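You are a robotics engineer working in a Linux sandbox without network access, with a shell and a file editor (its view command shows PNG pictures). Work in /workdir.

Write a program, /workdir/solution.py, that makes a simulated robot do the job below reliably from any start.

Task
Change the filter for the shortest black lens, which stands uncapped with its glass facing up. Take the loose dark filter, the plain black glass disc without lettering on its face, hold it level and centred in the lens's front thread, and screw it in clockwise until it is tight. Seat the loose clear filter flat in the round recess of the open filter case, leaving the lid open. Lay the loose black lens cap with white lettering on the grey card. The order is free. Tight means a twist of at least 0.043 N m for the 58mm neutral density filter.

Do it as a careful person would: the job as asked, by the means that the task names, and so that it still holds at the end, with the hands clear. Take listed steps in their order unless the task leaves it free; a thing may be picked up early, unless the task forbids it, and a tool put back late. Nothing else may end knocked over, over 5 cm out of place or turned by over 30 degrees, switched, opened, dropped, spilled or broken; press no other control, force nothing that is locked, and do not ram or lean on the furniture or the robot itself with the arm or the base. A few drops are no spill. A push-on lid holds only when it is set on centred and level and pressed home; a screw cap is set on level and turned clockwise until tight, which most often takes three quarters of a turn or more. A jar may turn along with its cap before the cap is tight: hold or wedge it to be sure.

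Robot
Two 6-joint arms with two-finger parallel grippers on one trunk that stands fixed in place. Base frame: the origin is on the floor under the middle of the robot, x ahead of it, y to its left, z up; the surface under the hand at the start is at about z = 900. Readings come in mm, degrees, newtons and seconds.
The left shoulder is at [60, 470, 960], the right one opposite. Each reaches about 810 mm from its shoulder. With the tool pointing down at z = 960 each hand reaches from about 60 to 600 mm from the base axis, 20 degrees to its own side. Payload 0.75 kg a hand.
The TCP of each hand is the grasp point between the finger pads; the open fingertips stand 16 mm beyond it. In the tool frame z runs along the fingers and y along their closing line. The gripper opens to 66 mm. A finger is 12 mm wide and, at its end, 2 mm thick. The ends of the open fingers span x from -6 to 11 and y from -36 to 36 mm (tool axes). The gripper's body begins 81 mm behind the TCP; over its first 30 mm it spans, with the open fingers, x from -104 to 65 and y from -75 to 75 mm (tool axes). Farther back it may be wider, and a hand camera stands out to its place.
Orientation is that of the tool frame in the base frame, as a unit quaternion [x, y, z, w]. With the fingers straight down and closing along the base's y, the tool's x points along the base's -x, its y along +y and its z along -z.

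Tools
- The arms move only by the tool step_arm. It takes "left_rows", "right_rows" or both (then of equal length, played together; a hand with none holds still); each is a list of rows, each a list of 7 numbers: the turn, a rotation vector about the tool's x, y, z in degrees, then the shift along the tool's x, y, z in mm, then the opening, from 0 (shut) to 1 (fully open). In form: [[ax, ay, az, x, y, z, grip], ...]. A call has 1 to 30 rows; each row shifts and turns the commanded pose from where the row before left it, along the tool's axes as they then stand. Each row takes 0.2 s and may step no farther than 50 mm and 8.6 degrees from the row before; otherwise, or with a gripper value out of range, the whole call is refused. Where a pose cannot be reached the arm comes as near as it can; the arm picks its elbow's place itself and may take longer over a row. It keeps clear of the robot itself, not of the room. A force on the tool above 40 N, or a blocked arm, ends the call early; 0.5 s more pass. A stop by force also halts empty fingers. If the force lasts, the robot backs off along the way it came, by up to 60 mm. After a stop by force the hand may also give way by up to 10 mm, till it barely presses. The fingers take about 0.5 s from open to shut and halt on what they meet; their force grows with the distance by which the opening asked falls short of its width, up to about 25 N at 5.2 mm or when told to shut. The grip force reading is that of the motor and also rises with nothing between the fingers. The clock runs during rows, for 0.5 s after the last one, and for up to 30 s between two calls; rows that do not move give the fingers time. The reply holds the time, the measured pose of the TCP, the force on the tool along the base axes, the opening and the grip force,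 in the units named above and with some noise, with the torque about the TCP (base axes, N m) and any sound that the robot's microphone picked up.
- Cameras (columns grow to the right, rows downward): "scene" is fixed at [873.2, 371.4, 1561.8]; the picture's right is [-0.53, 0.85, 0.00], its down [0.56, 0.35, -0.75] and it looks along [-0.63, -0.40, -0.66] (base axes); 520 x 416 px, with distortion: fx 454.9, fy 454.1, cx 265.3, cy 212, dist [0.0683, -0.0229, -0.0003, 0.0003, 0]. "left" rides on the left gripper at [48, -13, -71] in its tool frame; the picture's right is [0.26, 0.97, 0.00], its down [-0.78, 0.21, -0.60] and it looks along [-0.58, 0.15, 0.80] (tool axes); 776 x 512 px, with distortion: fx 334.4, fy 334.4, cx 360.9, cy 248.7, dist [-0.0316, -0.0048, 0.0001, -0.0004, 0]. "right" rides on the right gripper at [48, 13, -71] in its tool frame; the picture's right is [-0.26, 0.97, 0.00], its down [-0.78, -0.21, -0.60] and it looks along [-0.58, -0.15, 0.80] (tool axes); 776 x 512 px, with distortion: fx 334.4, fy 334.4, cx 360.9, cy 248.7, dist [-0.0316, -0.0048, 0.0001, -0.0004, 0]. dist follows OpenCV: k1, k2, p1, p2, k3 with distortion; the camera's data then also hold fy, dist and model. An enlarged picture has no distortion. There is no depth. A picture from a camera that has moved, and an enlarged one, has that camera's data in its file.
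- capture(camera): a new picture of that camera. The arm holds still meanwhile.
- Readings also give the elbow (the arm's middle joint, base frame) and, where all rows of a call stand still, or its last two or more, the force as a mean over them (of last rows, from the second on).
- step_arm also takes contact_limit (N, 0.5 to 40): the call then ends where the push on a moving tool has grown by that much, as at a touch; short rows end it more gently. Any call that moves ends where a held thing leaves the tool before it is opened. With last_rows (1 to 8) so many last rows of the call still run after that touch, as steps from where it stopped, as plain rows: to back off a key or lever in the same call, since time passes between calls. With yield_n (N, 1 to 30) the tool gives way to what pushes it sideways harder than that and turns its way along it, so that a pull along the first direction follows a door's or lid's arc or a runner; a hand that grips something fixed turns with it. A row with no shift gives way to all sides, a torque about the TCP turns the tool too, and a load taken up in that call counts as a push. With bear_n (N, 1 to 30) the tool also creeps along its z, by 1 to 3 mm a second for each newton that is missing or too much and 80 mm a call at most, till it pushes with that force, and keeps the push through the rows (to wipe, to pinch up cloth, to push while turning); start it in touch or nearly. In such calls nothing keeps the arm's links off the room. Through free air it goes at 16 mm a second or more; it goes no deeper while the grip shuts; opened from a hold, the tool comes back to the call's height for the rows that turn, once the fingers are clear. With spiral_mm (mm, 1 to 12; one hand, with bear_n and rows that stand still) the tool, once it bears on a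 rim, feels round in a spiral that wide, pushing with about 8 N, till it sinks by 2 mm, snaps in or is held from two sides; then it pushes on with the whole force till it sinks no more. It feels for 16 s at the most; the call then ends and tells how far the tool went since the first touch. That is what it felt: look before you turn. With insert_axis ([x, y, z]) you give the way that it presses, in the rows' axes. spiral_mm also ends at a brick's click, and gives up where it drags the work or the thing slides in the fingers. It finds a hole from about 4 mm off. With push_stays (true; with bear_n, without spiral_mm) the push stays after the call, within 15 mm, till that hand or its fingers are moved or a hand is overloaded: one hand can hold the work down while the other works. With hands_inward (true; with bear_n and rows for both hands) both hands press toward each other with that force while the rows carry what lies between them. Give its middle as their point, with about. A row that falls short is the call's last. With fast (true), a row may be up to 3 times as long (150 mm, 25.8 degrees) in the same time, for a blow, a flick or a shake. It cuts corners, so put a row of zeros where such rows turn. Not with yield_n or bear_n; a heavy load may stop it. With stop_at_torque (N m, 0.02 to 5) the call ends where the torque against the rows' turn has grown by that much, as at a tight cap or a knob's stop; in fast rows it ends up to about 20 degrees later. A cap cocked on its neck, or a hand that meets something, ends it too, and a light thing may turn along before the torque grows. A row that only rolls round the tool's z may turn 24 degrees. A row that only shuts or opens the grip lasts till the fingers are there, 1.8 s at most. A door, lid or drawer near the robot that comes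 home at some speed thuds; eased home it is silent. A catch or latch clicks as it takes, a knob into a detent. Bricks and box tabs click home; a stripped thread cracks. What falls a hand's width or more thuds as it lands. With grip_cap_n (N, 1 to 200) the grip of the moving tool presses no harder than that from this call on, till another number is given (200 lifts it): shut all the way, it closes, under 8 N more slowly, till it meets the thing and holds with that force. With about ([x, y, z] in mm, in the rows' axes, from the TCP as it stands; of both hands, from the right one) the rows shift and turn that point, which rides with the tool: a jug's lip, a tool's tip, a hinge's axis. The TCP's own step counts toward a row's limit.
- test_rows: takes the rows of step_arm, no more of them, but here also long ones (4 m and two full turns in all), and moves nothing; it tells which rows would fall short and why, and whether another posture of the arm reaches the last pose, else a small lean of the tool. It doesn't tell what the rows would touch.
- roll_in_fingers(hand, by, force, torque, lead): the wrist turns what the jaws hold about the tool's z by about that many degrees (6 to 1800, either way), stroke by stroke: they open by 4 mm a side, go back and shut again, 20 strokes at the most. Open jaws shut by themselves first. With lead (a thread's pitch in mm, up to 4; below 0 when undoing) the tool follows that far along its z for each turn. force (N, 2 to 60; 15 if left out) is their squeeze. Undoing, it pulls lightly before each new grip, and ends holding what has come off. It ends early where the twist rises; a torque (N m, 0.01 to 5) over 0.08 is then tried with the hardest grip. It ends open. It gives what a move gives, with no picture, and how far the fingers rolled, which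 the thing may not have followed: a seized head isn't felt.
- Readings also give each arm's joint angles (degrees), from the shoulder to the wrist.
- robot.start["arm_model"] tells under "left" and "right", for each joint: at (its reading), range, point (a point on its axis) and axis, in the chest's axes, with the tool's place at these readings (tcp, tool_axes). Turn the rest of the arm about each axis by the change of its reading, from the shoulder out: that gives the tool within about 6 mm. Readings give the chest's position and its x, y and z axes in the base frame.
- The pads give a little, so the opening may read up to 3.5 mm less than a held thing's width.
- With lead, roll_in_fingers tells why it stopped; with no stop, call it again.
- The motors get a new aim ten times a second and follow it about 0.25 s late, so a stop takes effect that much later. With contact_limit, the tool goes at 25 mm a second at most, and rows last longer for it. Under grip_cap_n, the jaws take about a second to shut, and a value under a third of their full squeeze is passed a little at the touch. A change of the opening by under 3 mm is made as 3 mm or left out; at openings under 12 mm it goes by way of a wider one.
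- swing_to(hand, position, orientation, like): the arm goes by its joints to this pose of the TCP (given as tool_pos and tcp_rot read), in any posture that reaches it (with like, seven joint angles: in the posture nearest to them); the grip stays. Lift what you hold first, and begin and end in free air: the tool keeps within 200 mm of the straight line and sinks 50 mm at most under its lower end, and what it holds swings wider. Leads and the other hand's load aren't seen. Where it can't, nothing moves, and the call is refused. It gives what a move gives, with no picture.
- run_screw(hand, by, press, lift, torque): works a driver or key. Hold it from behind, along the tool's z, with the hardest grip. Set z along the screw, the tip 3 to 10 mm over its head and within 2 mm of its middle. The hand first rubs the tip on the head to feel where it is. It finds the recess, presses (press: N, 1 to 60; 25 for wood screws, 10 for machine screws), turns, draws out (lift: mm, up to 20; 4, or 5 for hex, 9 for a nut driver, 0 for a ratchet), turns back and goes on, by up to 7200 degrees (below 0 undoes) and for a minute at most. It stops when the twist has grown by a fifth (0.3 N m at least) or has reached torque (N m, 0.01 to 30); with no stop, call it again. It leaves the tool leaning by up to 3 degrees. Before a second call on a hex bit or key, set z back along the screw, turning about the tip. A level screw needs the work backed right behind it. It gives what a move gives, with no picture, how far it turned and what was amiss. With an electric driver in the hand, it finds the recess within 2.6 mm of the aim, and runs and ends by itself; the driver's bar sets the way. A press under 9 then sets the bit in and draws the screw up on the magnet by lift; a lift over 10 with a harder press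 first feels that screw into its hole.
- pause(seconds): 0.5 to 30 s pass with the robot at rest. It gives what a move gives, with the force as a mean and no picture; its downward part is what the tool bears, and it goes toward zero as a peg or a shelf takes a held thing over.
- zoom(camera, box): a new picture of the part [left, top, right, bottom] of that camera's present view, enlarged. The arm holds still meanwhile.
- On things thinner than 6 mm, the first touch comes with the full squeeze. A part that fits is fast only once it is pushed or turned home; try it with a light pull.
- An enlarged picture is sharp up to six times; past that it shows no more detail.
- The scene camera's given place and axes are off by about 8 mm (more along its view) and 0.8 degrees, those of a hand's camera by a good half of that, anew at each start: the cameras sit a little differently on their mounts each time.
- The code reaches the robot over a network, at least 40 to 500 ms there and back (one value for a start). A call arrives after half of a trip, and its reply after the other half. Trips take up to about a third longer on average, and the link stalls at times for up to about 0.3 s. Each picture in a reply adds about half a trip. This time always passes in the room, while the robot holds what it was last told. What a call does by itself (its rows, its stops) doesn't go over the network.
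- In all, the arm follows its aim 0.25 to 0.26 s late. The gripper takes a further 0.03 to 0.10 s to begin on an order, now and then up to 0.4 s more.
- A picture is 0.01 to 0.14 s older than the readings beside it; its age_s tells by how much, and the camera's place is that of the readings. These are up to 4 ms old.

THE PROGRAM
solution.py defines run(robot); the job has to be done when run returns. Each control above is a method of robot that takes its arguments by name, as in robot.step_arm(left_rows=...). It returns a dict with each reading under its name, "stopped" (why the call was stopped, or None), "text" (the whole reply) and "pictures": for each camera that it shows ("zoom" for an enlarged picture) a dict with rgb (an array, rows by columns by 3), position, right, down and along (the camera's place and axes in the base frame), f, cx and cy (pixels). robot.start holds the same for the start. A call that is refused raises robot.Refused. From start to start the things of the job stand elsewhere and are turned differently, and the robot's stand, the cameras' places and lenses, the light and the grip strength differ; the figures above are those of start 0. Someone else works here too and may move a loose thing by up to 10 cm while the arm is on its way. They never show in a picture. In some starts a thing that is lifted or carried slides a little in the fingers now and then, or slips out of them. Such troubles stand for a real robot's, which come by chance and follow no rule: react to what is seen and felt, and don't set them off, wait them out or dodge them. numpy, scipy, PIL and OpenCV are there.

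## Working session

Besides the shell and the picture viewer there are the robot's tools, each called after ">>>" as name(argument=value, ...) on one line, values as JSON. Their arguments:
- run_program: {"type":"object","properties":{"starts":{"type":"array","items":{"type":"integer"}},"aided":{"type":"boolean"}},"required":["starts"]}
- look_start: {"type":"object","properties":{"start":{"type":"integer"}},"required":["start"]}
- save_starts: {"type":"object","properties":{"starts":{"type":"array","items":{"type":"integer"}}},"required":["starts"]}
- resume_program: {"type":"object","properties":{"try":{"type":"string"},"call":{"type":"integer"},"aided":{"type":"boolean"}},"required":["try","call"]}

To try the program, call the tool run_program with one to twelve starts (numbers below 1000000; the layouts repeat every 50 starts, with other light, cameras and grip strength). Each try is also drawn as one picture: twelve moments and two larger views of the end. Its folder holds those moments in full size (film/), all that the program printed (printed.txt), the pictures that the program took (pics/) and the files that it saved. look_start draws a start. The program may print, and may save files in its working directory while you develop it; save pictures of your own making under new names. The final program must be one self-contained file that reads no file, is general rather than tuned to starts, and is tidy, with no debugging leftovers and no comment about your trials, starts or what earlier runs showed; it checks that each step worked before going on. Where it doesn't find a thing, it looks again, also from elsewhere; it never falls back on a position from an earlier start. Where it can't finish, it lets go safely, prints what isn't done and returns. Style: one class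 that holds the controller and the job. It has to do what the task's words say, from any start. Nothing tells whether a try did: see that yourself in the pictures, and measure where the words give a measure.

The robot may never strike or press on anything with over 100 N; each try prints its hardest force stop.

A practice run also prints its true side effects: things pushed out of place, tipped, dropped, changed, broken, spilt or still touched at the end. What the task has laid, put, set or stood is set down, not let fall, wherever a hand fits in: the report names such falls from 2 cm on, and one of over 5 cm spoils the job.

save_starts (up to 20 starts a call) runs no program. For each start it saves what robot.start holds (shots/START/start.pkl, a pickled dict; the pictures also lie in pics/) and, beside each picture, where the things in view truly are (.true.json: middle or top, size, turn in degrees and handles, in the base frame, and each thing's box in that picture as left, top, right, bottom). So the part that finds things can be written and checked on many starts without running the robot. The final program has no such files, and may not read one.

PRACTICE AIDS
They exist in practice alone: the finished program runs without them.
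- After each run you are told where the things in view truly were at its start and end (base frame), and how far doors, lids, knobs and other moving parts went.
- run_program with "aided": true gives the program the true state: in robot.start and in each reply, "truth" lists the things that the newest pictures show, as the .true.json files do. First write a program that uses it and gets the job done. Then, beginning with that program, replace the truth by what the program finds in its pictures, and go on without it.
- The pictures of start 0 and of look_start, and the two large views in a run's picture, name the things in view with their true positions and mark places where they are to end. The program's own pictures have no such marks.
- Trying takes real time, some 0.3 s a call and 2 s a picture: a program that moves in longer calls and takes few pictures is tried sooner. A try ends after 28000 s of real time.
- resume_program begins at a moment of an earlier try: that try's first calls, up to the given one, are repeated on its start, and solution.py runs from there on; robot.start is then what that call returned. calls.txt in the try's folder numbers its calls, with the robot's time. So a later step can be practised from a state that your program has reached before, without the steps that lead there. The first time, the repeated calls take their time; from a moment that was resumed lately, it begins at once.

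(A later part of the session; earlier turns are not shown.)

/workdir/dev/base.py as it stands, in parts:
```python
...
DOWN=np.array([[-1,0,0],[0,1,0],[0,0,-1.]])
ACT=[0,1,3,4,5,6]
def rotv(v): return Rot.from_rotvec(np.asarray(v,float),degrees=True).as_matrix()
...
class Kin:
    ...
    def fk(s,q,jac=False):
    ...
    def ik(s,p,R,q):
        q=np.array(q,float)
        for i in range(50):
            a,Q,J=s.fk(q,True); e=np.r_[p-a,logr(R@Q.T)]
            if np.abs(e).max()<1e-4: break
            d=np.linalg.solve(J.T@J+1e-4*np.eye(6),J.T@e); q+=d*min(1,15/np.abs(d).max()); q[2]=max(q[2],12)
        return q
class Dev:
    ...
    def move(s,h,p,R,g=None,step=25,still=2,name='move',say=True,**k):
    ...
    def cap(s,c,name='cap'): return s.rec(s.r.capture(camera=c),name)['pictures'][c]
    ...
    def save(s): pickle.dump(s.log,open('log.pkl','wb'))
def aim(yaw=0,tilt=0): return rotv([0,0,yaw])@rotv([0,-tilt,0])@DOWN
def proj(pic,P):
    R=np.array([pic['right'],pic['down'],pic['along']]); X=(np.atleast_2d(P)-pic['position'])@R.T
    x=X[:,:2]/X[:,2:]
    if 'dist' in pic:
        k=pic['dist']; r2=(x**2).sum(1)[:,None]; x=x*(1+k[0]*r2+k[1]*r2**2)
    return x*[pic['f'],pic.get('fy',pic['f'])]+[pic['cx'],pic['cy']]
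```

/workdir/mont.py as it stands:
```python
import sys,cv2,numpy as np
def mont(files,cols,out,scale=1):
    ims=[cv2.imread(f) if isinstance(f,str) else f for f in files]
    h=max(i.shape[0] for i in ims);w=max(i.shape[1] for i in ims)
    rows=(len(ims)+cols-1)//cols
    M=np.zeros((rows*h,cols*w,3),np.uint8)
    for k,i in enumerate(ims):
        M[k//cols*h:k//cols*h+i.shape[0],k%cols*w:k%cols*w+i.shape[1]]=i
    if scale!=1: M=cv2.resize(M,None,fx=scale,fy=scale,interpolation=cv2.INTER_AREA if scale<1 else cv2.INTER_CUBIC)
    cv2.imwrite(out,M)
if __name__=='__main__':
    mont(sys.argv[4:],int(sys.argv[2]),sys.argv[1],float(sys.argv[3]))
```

```bash
cd /workdir; R=$(ls -d runs/* | tail -1); cat > gam.py <<'E'
import sys,cv2,numpy as np
from mont import mont
g=float(sys.argv[4])
mont([(255*(cv2.imread(f)/255.)**g).astype(np.uint8) for f in sys.argv[5:]],int(sys.argv[2]),sys.argv[1],float(sys.argv[3]))
E
python3 gam.py v/a.png 2 1 0.55 $R/pics/*zoom.png
```

```text
(no output)
```

View /workdir/v/a.png

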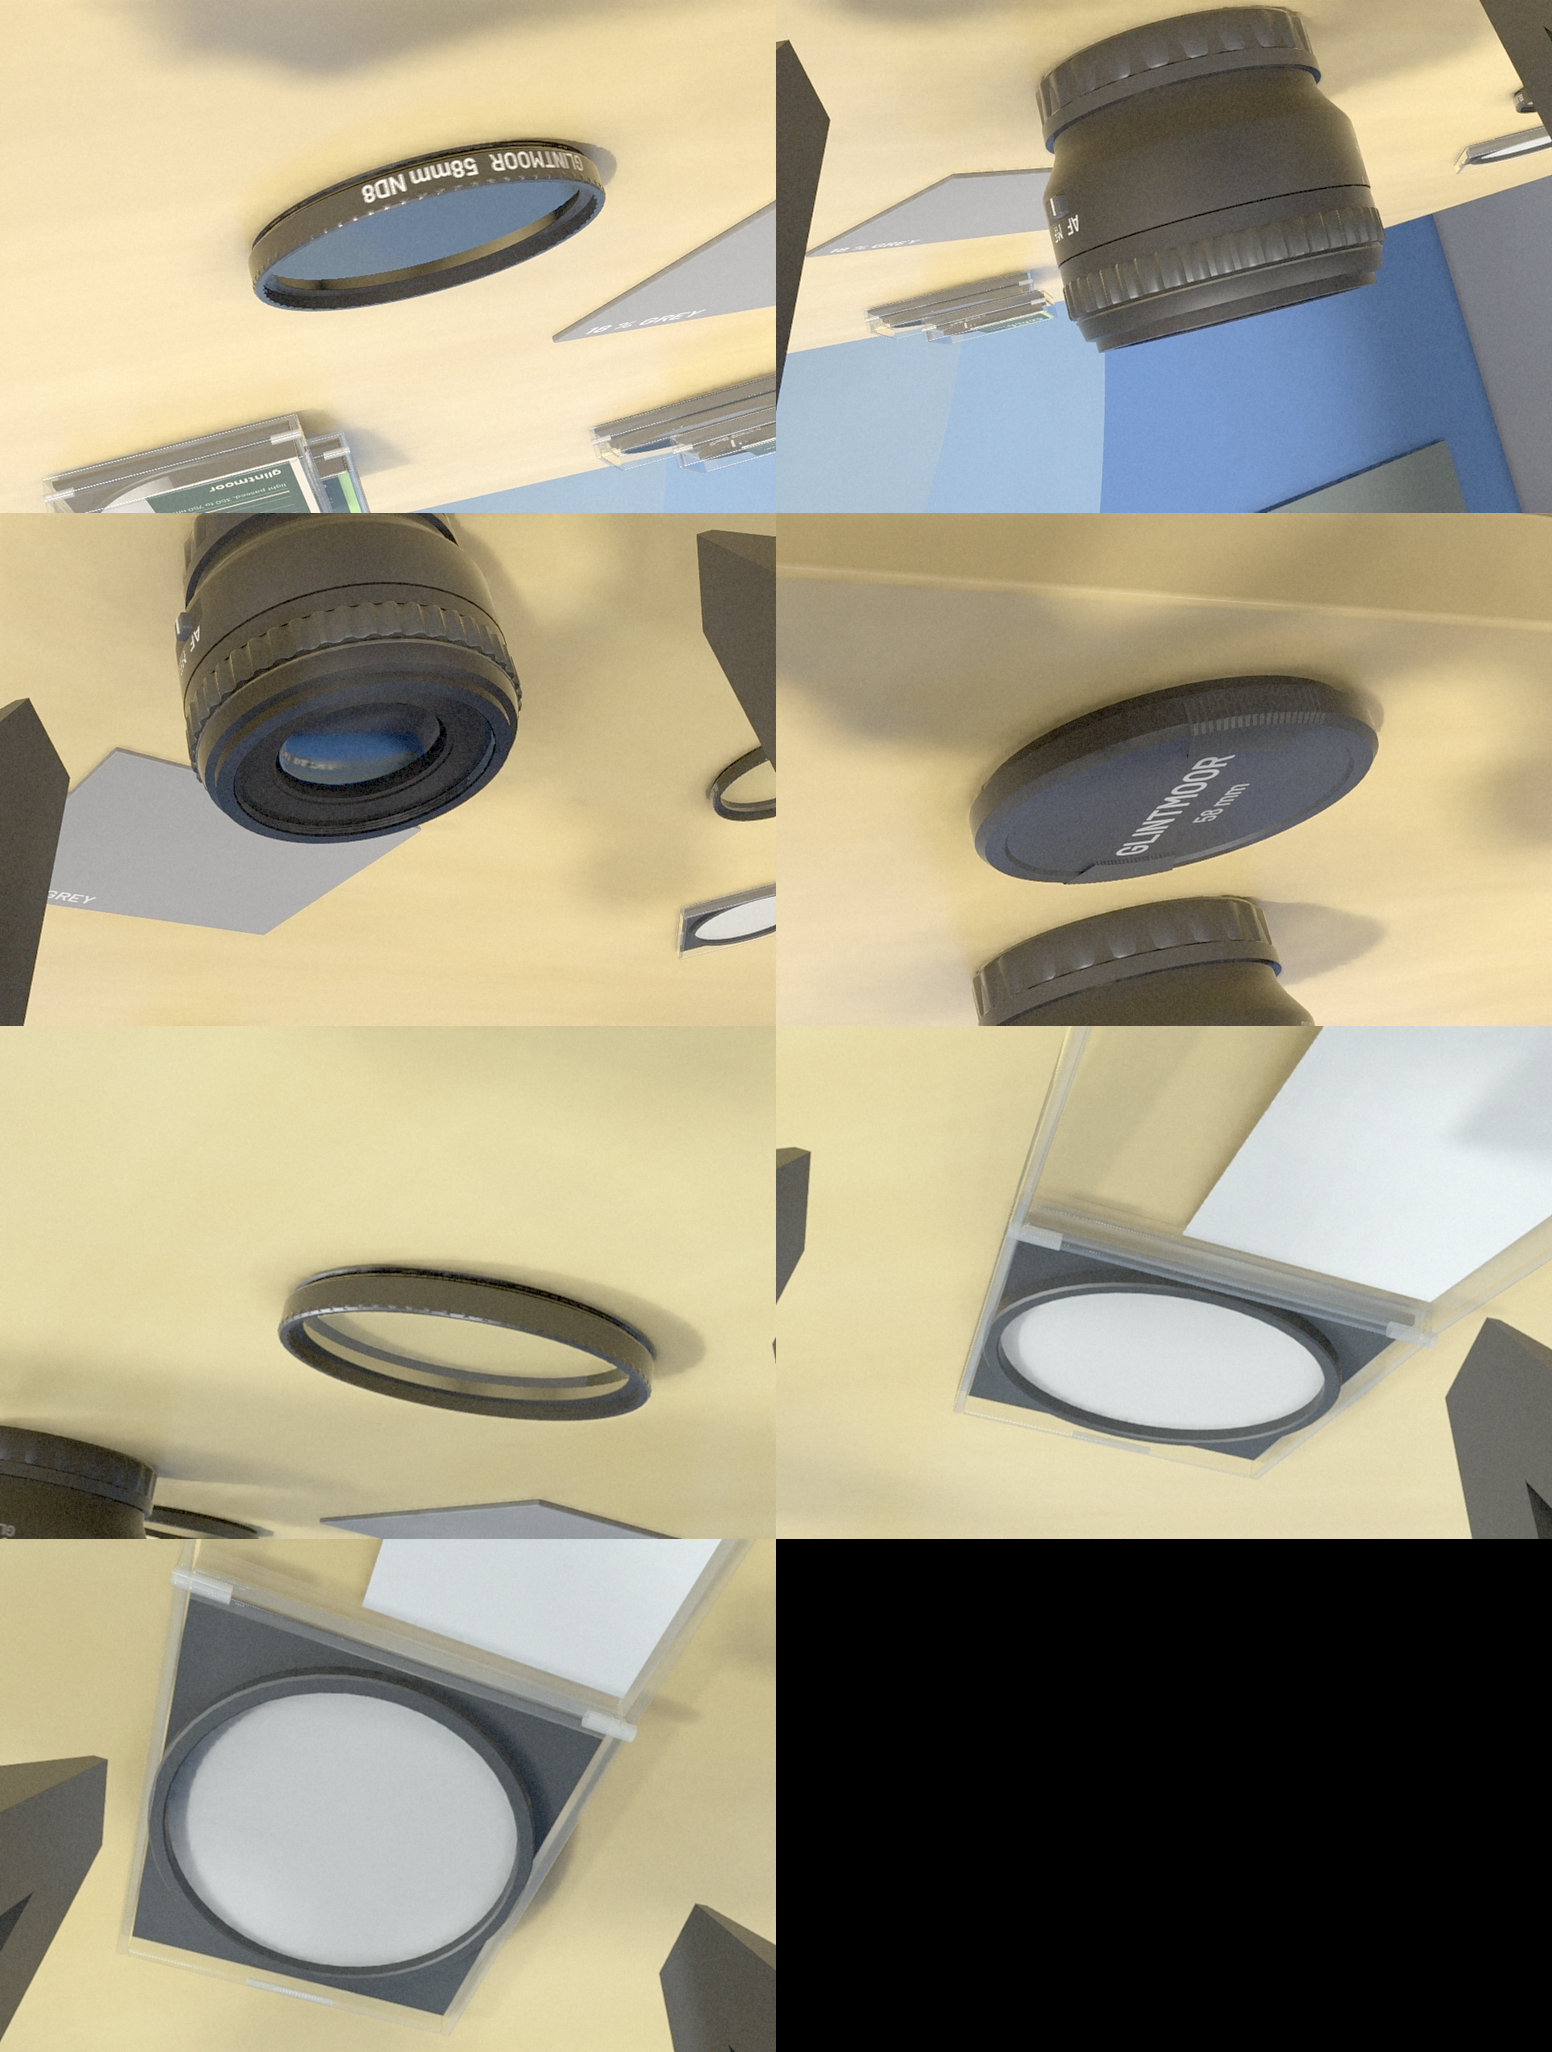

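```bash
cd /workdir; cat > dev/vis.py <<'E'
import sys,pickle,numpy as np,cv2
sys.path.insert(0,'/workdir/dev')
from base import *
from scipy.optimize import least_squares
def unit(v): return v/np.linalg.norm(v,axis=-1,keepdims=True)
class Pic:
    def __init__(s,p):
        s.rgb=p['rgb']; s.pos=np.array(p['position']); s.R=Rot.from_matrix(np.array([p['right'],p['down'],p['along']]).T).as_matrix()
        s.f=np.array([p['f'],p.get('fy',p['f'])]); s.c=np.array([p['cx'],p['cy']]); s.k=np.array(p.get('dist',np.zeros(5)))
        s.g=cv2.GaussianBlur(s.rgb.astype(np.float32)@np.float32([.5,.4,.1]),(0,0),0.7)
    def px(s,X):
        x=X[...,:2]/X[...,2:]; r2=(x**2).sum(-1,keepdims=True)
        return x*(1+s.k[0]*r2+s.k[1]*r2**2)*s.f+s.c
    def ray(s,u):
        y=(u-s.c)/s.f; x=y
        for i in range(6):
            r2=(x**2).sum(-1,keepdims=True); x=y/(1+s.k[0]*r2+s.k[1]*r2**2)
        return np.concatenate([x,np.ones_like(x[...,:1])],-1)
    def at(s,u,im=None):
        u=u.astype(np.float32); return cv2.remap(s.g if im is None else im,u[...,0],u[...,1],cv2.INTER_LINEAR,borderMode=cv2.BORDER_CONSTANT,borderValue=np.nan)
def dens(prof,step=1.2):
    out=[prof[0]]
    for a,b in zip(prof[:-1],prof[1:]):
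        n=int(np.ceil(abs(b[1]-a[1])/step)) or 1
        out+=[np.array(a)+(np.array(b)-a)*(i+1)/n for i in range(n)]
    return np.array(out,float)
def basis(a):
    e=unit(np.cross(a,[0,1,0.3] if abs(a[0])>.7 else [1,0,0])); return e,np.cross(a,e)
def gap(rays,C,a,prof,hole=False,o=0):
    t=((C-o)@a+prof[:,1])[None]/(rays@a)[:,None]
    P=t[...,None]*rays[:,None]-(C-o)
    d=np.sqrt(np.maximum((P**2).sum(-1)-prof[:,1]**2,0))-prof[:,0]
    return d.max(1) if hole else d.min(1)
def contour(pic,C,a,prof,n=180,hole=False):
    e,f=basis(a); ph=np.arange(n)*2*np.pi/n
    rad=np.cos(ph)[:,None]*e+np.sin(ph)[:,None]*f
    P=C+rad[:,None]*prof[None,:,:1]+a*prof[None,:,1:]
    g=np.abs(gap(P.reshape(-1,3),C,a,prof,hole).reshape(n,-1)).argmin(1)
    P=P[np.arange(n),g]; u=pic.px(P); t=unit(pic.px(P+0.1*np.cross(a,rad))-u)
    nr=t[:,::-1]*[1,-1]; nr*=np.sign(((pic.px(P+0.1*rad)-u)*nr).sum(1))[:,None]
    return u,nr,t
def edges(pic,u,nr,t,w,sign=1):
    s=np.arange(-w-4,w+4.01,0.5)
    pr=np.mean([pic.at(u[:,None]+nr[:,None]*s[None,:,None]+k*t[:,None]) for k in(-1.5,0,1.5)],0)
    L=np.log(pr+25); sc=sign*(L[:,8:]-L[:,:-8]); sc=np.nan_to_num(sc)[:,4:-4]
    k=sc.argmax(1)+8; i=np.arange(len(u))
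    win=pr[i[:,None],k[:,None]+np.arange(-6,7)]
    lo,hi=win[:,0],win[:,-1]
    fr=((win-lo[:,None])/(hi-lo+1e-6)[:,None]).clip(0,1)
    pos=s[k]+3.25-0.5*fr.sum(1)
    ok=(sc.max(1)>0.35)&np.isfinite(pos)
    return u+nr*pos[:,None],ok
def fit(pic,C,a,prof,ws=(30,12,4,3),hole=False,keep=None):
    for w in ws:
        u,nr,t=contour(pic,C,a,prof,hole=hole); e,ok=edges(pic,u,nr,t,w,-1 if hole else 1)
        if keep is not None: ok&=keep(u)
        rays=pic.ray(e[ok]); b1,b2=basis(a); C0,a0=C,a
        fa=lambda x:unit(a0+x[3]*b1/57.3+x[4]*b2/57.3)
        sc=w/8*np.linalg.norm(C)/pic.f[0]
        r=least_squares(lambda x:np.r_[gap(rays,C0+x[:3],fa(x),prof,hole),x[3:]*sc*(0.2 if w>5 else 0.02)],np.zeros(5),loss='cauchy',f_scale=sc,diff_step=None)
        C,a=C0+r.x[:3],fa(r.x)
    res=gap(rays,C,a,prof,hole)
    return C,a,rays,res
def draw(pic,C,a,prof,hole=False,rays=None,im=None):
    if im is None: im=np.ascontiguousarray((255*(pic.rgb[...,::-1]/255.)**0.6).astype(np.uint8))
    for p in contour(pic,C,a,prof,n=90,hole=hole)[0]: cv2.circle(im,tuple(np.round(p).astype(int).tolist()),1,(0,0,255),-1)
    if rays is not None:
        for p in pic.px(rays): im[int(round(p[1]))%im.shape[0],int(round(p[0]))%im.shape[1]]=(0,255,0)
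    return im
E
cat > dev/a1.py <<'E'
from vis import *
log=pickle.load(open('/workdir/runs/006_start0/log.pkl','rb'))
FIL=dens([(29,0),(29,2),(30,2.2),(30,6.8)])
rows=[]
for name,r,cmd in log:
    if 'right_joint angles' in r: last=r
    if name[0]=='z':
        pic=Pic(r['pictures']['zoom']); C=pic.R.T@(np.array([450,-220,900])-pic.pos); a=pic.R.T@[0,0,1]
        C,a,rays,res=fit(pic,C,a,FIL,ws=(60,30,12,4,3))
        print(name,np.array(last['right_joint angles'])[ACT],'seen at',(pic.pos+pic.R@C).round(2),'axis',np.degrees(pic.R@a)[:2].round(2),len(res),'%.3f'%np.median(abs(res)))
cv2.imwrite('/workdir/v/a.png',draw(pic,C,a,FIL,rays=rays))
E
cd dev; python3 a1.py
```

```text
z0 [34.  22.7 78.6  0.  79.3 32.6] seen at [ 455.69 -227.65  892.89] axis [0.22 3.69] 172 0.050
z0 [32.8 22.7 78.7  0.  79.3 32.6] seen at [ 454.99 -227.81  892.07] axis [0.12 3.88] 176 0.044
z0 [31.3 22.8 78.7  0.  79.3 32.6] seen at [ 454.31 -227.78  891.5 ] axis [-0.09  4.21] 180 0.042
z0 [32.5 22.8 79.   0.  79.1 32.8] seen at [ 454.74 -227.53  892.04] axis [0.09 3.92] 179 0.036
z1 [32.6 25.6 79.   0.  79.  32.6] seen at [ 454.26 -226.16  892.51] axis [0.78 3.8 ] 130 0.051
z1 [32.6 24.6 79.1  0.  78.9 32.6] seen at [ 453.95 -226.62  892.13] axis [3.41 4.52] 156 0.099
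z1 [32.7 21.6 79.2  0.  79.  32.6] seen at [ 455.1  -227.86  891.99] axis [0.18 3.99] 180 0.037
z1 [32.7 22.3 79.2  0.  78.9 32.6] seen at [ 455.02 -227.72  892.33] axis [0.17 3.89] 176 0.042
z2 [32.7 22.6 81.9  0.  78.9 32.6] seen at [ 454.06 -226.6   891.9 ] axis [1.46 3.96] 128 0.051
z2 [32.7 22.7 79.2  0.  79.3 32.6] seen at [ 454.86 -227.47  892.01] axis [0.15 3.98] 179 0.042
z2 [32.7 22.7 76.6  0.  79.2 32.6] seen at [ 455.35 -228.46  892.44] axis [-0.11  3.76] 169 0.038
z2 [32.7 22.7 78.6  0.  79.2 32.6] seen at [ 454.99 -227.63  892.22] axis [0.12 3.97] 178 0.039
z3 [32.7 22.8 78.8  5.9 79.1 32.6] seen at [ 453.89 -227.05  891.99] axis [4.76 1.22] 102 0.069
z3 [32.7 22.8 79.   0.  79.  32.6] seen at [ 454.98 -227.58  892.22] axis [0.04 3.91] 175 0.041
z3 [32.7 22.8 79.2 -6.  78.9 32.6] seen at [ 455.11 -227.88  892.45] axis [-1.35  4.73] 140 0.031
z3 [32.7 22.8 79.2 -0.2 78.8 32.7] seen at [ 454.84 -227.36  892.17] axis [0.05 3.9 ] 179 0.044
z4 [32.8 22.9 79.3 -0.2 84.5 32.7] seen at [ 454.2  -227.97  892.09] axis [1.45 4.05] 129 0.049
z4 [32.8 22.9 79.2 -0.2 79.3 32.7] seen at [ 454.92 -227.61  892.2 ] axis [0.11 3.98] 180 0.043
z4 [32.7 22.9 79.2  0.1 73.2 32.5] seen at [ 455.05 -227.09  892.62] axis [-1.36  4.55] 142 0.025
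z4 [32.7 22.9 79.2  0.2 78.5 32.5] seen at [ 454.83 -227.17  891.96] axis [0.08 3.92] 180 0.041
z5 [32.7 22.9 79.1  0.2 79.  38.4] seen at [ 454.63 -227.6   892.13] axis [0.23 3.86] 176 0.046
z5 [32.7 23.  79.1  0.2 79.  32.8] seen at [ 454.67 -227.35  892.17] axis [0.09 3.91] 178 0.045
z5 [32.7 23.  79.1  0.2 79.1 26.9] seen at [ 454.83 -227.11  892.05] axis [0.01 4.09] 177 0.046
z5 [32.7 23.  79.   0.2 79.1 32.4] seen at [ 454.69 -227.45  892.3 ] axis [0.07 3.95] 179 0.040
```

View /workdir/v/a.png

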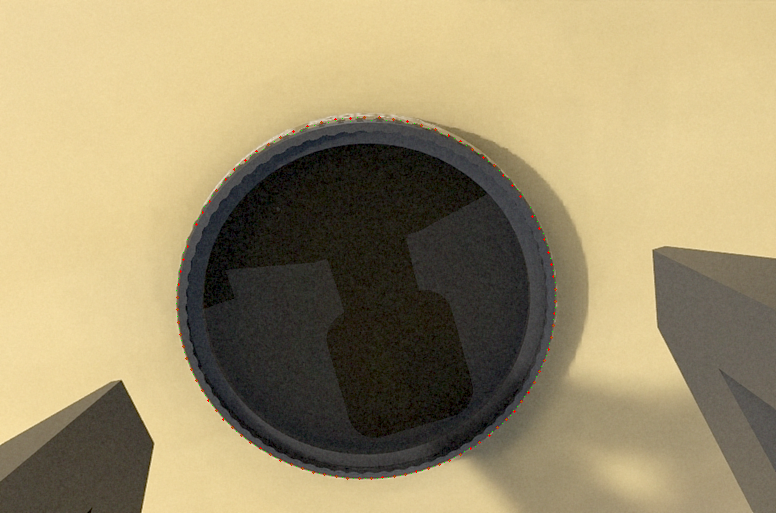

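```bash
cd /workdir; cat > dev/e3.py <<'E'
def run(robot):
    d=Dev(robot); rng=np.random.default_rng(1)
    for c in('scene',): d.cap(c)
    park={'left':[250,520,1120],'right':[250,-520,1120]}
    for h in park: d.move(h,park[h],DOWN,say=False)
    d.cap('scene'); d.T.update({t['name']:t for t in d.last['truth'] if 'centre' in t})
    ln=d.at('standard prime lens'); 
    for h,s in(('right',-1),('left',1)):
        K=d.kin[h]; n=0
        while n<26:
            p=np.array([rng.uniform(270,480),ln[1]+(rng.uniform(-170,120) if s<0 else rng.uniform(100,400)),rng.uniform(1020,1130)])
            R=aim(rng.uniform(-60,60)-s*10,rng.uniform(-12,25))@rotv([rng.uniform(-10,10),0,0])
            q=K.ik(p,R,d.q(h))
            if np.linalg.norm(K.fk(q)[0]-p)>0.1 or q[2]<22 or q[4]>122: continue
            d.move(h,p,R,step=35,say=False,still=3); d.cap(h,'view'); n+=1
        d.move(h,park[h],DOWN,say=False)
    d.save()
E
cat dev/base.py dev/e3.py > solution.py
```

```text
(no output)
```

>>> run_program(starts=[0,2,5,39], aided=true)

```text
start 0: the program ran to its end; ended at 164 s after 110 calls; force stops 0; side effects: none; picture: runs/008_start0/film.png
truly, at the start (base frame, mm): standard prime lens middle [380.0, -120.0, 936.0], turned -90.0 degrees; 58mm UV filter middle [405.0, 121.0, 903.0], turned 66.0 degrees; 58mm UV filter case top [511.0, 247.0, 903.0], turned -131.0 degrees; standard prime front cap middle [284.0, -168.0, 904.0], turned -169.0 degrees; plastic grey card middle [530.0, -71.0, 901.0], turned 84.0 degrees; standard lens focus ring middle [380.0, -120.0, 949.0], turned to 0.0 degrees (shut 0.0, open 110.0); standard prime rear cap middle [380.0, -120.0, 907.0], turned -90.0 degrees; 58mm neutral density filter middle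 [450.0, -220.0, 903.0], turned -90.0 degrees; 58mm UV filter case lid middle [451.0, 298.0, 905.0], turned to 175.0 degrees (shut 0.0, open 175.0); 58mm UV filter case middle [511.0, 247.0, 904.0], turned -131.0 degrees
truly, at the end (base frame, mm): standard prime lens middle [380.0, -120.0, 936.0], turned -90.0 degrees; 58mm UV filter middle [405.0, 121.0, 903.0], turned 66.0 degrees; 58mm UV filter case top [511.0, 247.0, 903.0], turned -131.0 degrees; standard prime front cap middle [284.0, -168.0, 904.0], turned -169.0 degrees; plastic grey card middle [530.0, -71.0, 901.0], turned 84.0 degrees; 58mm UV filter case lid middle [451.0, 298.0, 905.0], turned to 175.0 degrees (shut 0.0, open 175.0); 58mm neutral density filter middle [450.0, -220.0, 903.0], turned -90.0 degrees; standard prime focus switch middle [385.0, -158.0, 931.0], slid to 0.0 (shut 0.0, open 4.0); 58mm UV filter case middle [511.0, 247.0, 904.0], turned -131.0 degrees
truly, parts that move: standard lens focus ring turns from 0 (shut) to 110 (open) degrees: 0 at the start, 0 to 0 on the way, 0 at the end; 58mm UV filter case lid turns from 0 (shut) to 175 (open) degrees: 175 at the start, 175 to 175 on the way, 175 at the end; 58mm neutral density filter case lid turns from 0 (shut) to 175 (open) degrees: -0 at the start, -0 to -0 on the way, -0 at the end; 77mm polarizing filter case lid turns from 0 (shut) to 175 (open) degrees: -0 at the start, -0 to -0 on the way, -0 at the end; 77mm polarizer ring turns from 0 (shut) to 360 (open) degrees: -0 at the start, -0 to -0 on the way, -0 at the end; 77mm UV filter case lid turns from 0 (shut) to 175 (open) degrees: -0 at the start, -0 to -0 on the way, -0 at the end; standard prime focus switch slides from 0 (shut) to 4 (open) mm: 0 at the start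, 0 to 0 on the way, 0 at the end; 58mm polarizing filter case lid turns from 0 (shut) to 175 (open) degrees: -0 at the start, -0 to -0 on the way, -0 at the end

start 2: the program ran to its end; ended at 153 s after 110 calls; force stops 0; side effects: none; picture: runs/008_start2/film.png
truly, at the start (base frame, mm): standard prime lens middle [430.0, -70.0, 936.0], turned -90.0 degrees; 58mm UV filter middle [443.0, 137.0, 903.0], turned -108.0 degrees; 58mm UV filter case top [473.0, 300.0, 903.0], turned -77.0 degrees; standard prime front cap middle [422.0, -235.0, 904.0], turned 11.0 degrees; plastic grey card middle [603.0, 124.0, 901.0], turned -97.0 degrees; standard lens focus ring middle [430.0, -70.0, 949.0], turned to 0.0 degrees (shut 0.0, open 110.0); standard prime rear cap middle [430.0, -70.0, 907.0], turned -90.0 degrees; 58mm UV filter case lid middle [396.0, 282.0, 905.0], turned to 175.0 degrees (shut 0.0, open 175.0); 58mm neutral density filter middle [500.0, -170.0, 903.0], turned -90.0 degrees; 58mm UV filter case middle [473.0, 300.0, 904.0], turned -77.0 degrees
truly, at the end (base frame, mm): standard prime lens middle [430.0, -70.0, 936.0], turned -90.0 degrees; 58mm UV filter middle [443.0, 137.0, 903.0], turned -108.0 degrees; 58mm UV filter case top [473.0, 300.0, 903.0], turned -77.0 degrees; standard prime front cap middle [422.0, -235.0, 904.0], turned 11.0 degrees; plastic grey card middle [603.0, 124.0, 901.0], turned -97.0 degrees; 58mm UV filter case lid middle [396.0, 282.0, 905.0], turned to 175.0 degrees (shut 0.0, open 175.0); 58mm UV filter case middle [473.0, 300.0, 904.0], turned -77.0 degrees
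truly, parts that move: standard lens focus ring turns from 0 (shut) to 110 (open) degrees: 0 at the start, 0 to 0 on the way, 0 at the end; 58mm UV filter case lid turns from 0 (shut) to 175 (open) degrees: 175 at the start, 175 to 175 on the way, 175 at the end; 58mm neutral density filter case lid turns from 0 (shut) to 175 (open) degrees: -0 at the start, -0 to -0 on the way, -0 at the end; standard prime focus switch slides from 0 (shut) to 4 (open) mm: 0 at the start, 0 to 0 on the way, 0 at the end; 77mm polarizing filter case lid turns from 0 (shut) to 175 (open) degrees: -0 at the start, -0 to -0 on the way, -0 at the end; 77mm polarizer ring turns from 0 (shut) to 360 (open) degrees: -0 at the start, -0 to -0 on the way, -0 at the end; 58mm polarizing filter case lid turns from 0 (shut) to 175 (open) degrees: -0 at the start, -0 to -0 on the way, -0 at the end; 58mm polarizer ring turns from 0 (shut) to 360 (open) degrees: 0 at the start, 0 to 0 on the way, 0 at the end

start 5: the program ran to its end; ended at 202 s after 110 calls; force stops 0; side effects: none; picture: runs/008_start5/film.png
truly, at the start (base frame, mm): standard prime lens middle [380.0, -20.0, 936.0], turned -90.0 degrees; 58mm UV filter middle [383.0, 161.0, 903.0], turned 119.0 degrees; 58mm UV filter case top [539.0, 259.0, 903.0], turned 117.0 degrees; standard prime front cap middle [272.0, -144.0, 904.0], turned 51.0 degrees; plastic grey card middle [514.0, 94.0, 901.0], turned -114.0 degrees; standard lens focus ring middle [380.0, -20.0, 949.0], turned to 0.0 degrees (shut 0.0, open 110.0); standard prime rear cap middle [380.0, -20.0, 907.0], turned -90.0 degrees; 58mm neutral density filter middle [450.0, -120.0, 903.0], turned -90.0 degrees; 58mm UV filter case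 middle [539.0, 259.0, 904.0], turned 117.0 degrees; 58mm UV filter case lid middle [609.0, 295.0, 905.0], turned to 175.0 degrees (shut 0.0, open 175.0); 58mm neutral density filter case lid middle [650.0, -127.0, 922.0], turned to -0.0 degrees (shut 0.0, open 175.0); 58mm neutral density filter case middle [652.0, -126.0, 913.0], turned -71.0 degrees
truly, at the end (base frame, mm): standard prime lens middle [380.0, -20.0, 936.0], turned -90.0 degrees; 58mm UV filter middle [383.0, 161.0, 903.0], turned 119.0 degrees; 58mm UV filter case top [539.0, 259.0, 903.0], turned 117.0 degrees; standard prime front cap middle [272.0, -144.0, 904.0], turned 51.0 degrees; plastic grey card middle [514.0, 94.0, 901.0], turned -114.0 degrees; 58mm UV filter case middle [539.0, 259.0, 904.0], turned 117.0 degrees
truly, parts that move: standard lens focus ring turns from 0 (shut) to 110 (open) degrees: 0 at the start, 0 to 0 on the way, 0 at the end; 58mm UV filter case lid turns from 0 (shut) to 175 (open) degrees: 175 at the start, 175 to 175 on the way, 175 at the end; 58mm neutral density filter case lid turns from 0 (shut) to 175 (open) degrees: -0 at the start, -0 to -0 on the way, -0 at the end; 77mm polarizing filter case lid turns from 0 (shut) to 175 (open) degrees: -0 at the start, -0 to -0 on the way, -0 at the end; 77mm polarizer ring turns from 0 (shut) to 360 (open) degrees: -0 at the start, -0 to -0 on the way, -0 at the end; standard prime focus switch slides from 0 (shut) to 4 (open) mm: 0 at the start, 0 to 0 on the way, 0 at the end; 77mm UV filter case lid turns from 0 (shut) to 175 (open) degrees: -0 at the start, -0 to -0 on the way, -0 at the end; wide lens focus ring turns from 0 (shut) to 110 (open) degrees: 0 at the start, 0 to 0 on the way, 0 at the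 end

start 39: the program ran to its end; ended at 174 s after 110 calls; force stops 0; side effects: none; picture: runs/008_start39/film.png
truly, at the start (base frame, mm): standard prime lens middle [380.0, -120.0, 936.0], turned -90.0 degrees; 58mm UV filter middle [408.0, 113.0, 903.0], turned 126.0 degrees; 58mm UV filter case top [430.0, 346.0, 903.0], turned -130.0 degrees; standard prime front cap middle [375.0, -224.0, 904.0], turned -123.0 degrees; plastic grey card middle [535.0, -65.0, 901.0], turned 49.0 degrees; standard lens focus ring middle [380.0, -120.0, 949.0], turned to 0.0 degrees (shut 0.0, open 110.0); standard prime rear cap middle [380.0, -120.0, 907.0], turned -90.0 degrees; 58mm neutral density filter middle [450.0, -220.0, 903.0], turned -90.0 degrees; 58mm UV filter case middle [430.0, 346.0, 904.0], turned -130.0 degrees; 58mm UV filter case lid middle [370.0, 397.0, 905.0], turned to 175.0 degrees (shut 0.0, open 175.0)
truly, at the end (base frame, mm): standard prime lens middle [380.0, -120.0, 936.0], turned -90.0 degrees; 58mm UV filter middle [408.0, 113.0, 903.0], turned 126.0 degrees; 58mm UV filter case top [430.0, 346.0, 903.0], turned -130.0 degrees; standard prime front cap middle [375.0, -224.0, 904.0], turned -123.0 degrees; plastic grey card middle [535.0, -65.0, 901.0], turned 49.0 degrees; 58mm UV filter case lid middle [370.0, 397.0, 905.0], turned to 175.0 degrees (shut 0.0, open 175.0); 58mm UV filter case middle [430.0, 346.0, 904.0], turned -130.0 degrees; 58mm neutral density filter middle [450.0, -220.0, 903.0], turned -90.0 degrees; standard prime focus switch middle [385.0, -158.0, 931.0], slid to 0.0 (shut 0.0, open 4.0)
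truly, parts that move: standard lens focus ring turns from 0 (shut) to 110 (open) degrees: 0 at the start, 0 to 0 on the way, 0 at the end; 58mm UV filter case lid turns from 0 (shut) to 175 (open) degrees: 175 at the start, 175 to 175 on the way, 175 at the end; 58mm neutral density filter case lid turns from 0 (shut) to 175 (open) degrees: -0 at the start, -0 to -0 on the way, -0 at the end; 77mm polarizing filter case lid turns from 0 (shut) to 175 (open) degrees: -0 at the start, -0 to -0 on the way, -0 at the end; 77mm polarizer ring turns from 0 (shut) to 360 (open) degrees: -0 at the start, -0 to -0 on the way, -0 at the end; 77mm UV filter case lid turns from 0 (shut) to 175 (open) degrees: -0 at the start, -0 to -0 on the way, -0 at the end; 58mm polarizing filter case lid turns from 0 (shut) to 175 (open) degrees: -0 at the start, -0 to -0 on the way, -0 at the end; standard prime focus switch slides from 0 (shut) to 4 (open) mm: 0 at the start, 0 to 0 on the way, 0 at the end
```

```bash
cd /workdir; ls runs; python3 mont.py v/a.png 4 0.6 $(for r in runs/008* runs/009* runs/010* runs/011*; do ls $r/pics/*right.png | sed -n '3p;8p'; ls $r/pics/*left.png | sed -n '3p;8p'; done)
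```

```text
004_start0
005_start0
006_start0
007_start0
008_start0
008_start2
008_start39
008_start5ls: cannot access 'runs/009*/pics/*right.png': No such file or directory
ls: cannot access 'runs/009*/pics/*left.png': No such file or directory
ls: cannot access 'runs/010*/pics/*right.png': No such file or directory
ls: cannot access 'runs/010*/pics/*left.png': No such file or directory
ls: cannot access 'runs/011*/pics/*right.png': No such file or directory
ls: cannot access 'runs/011*/pics/*left.png': No such file or directory
```

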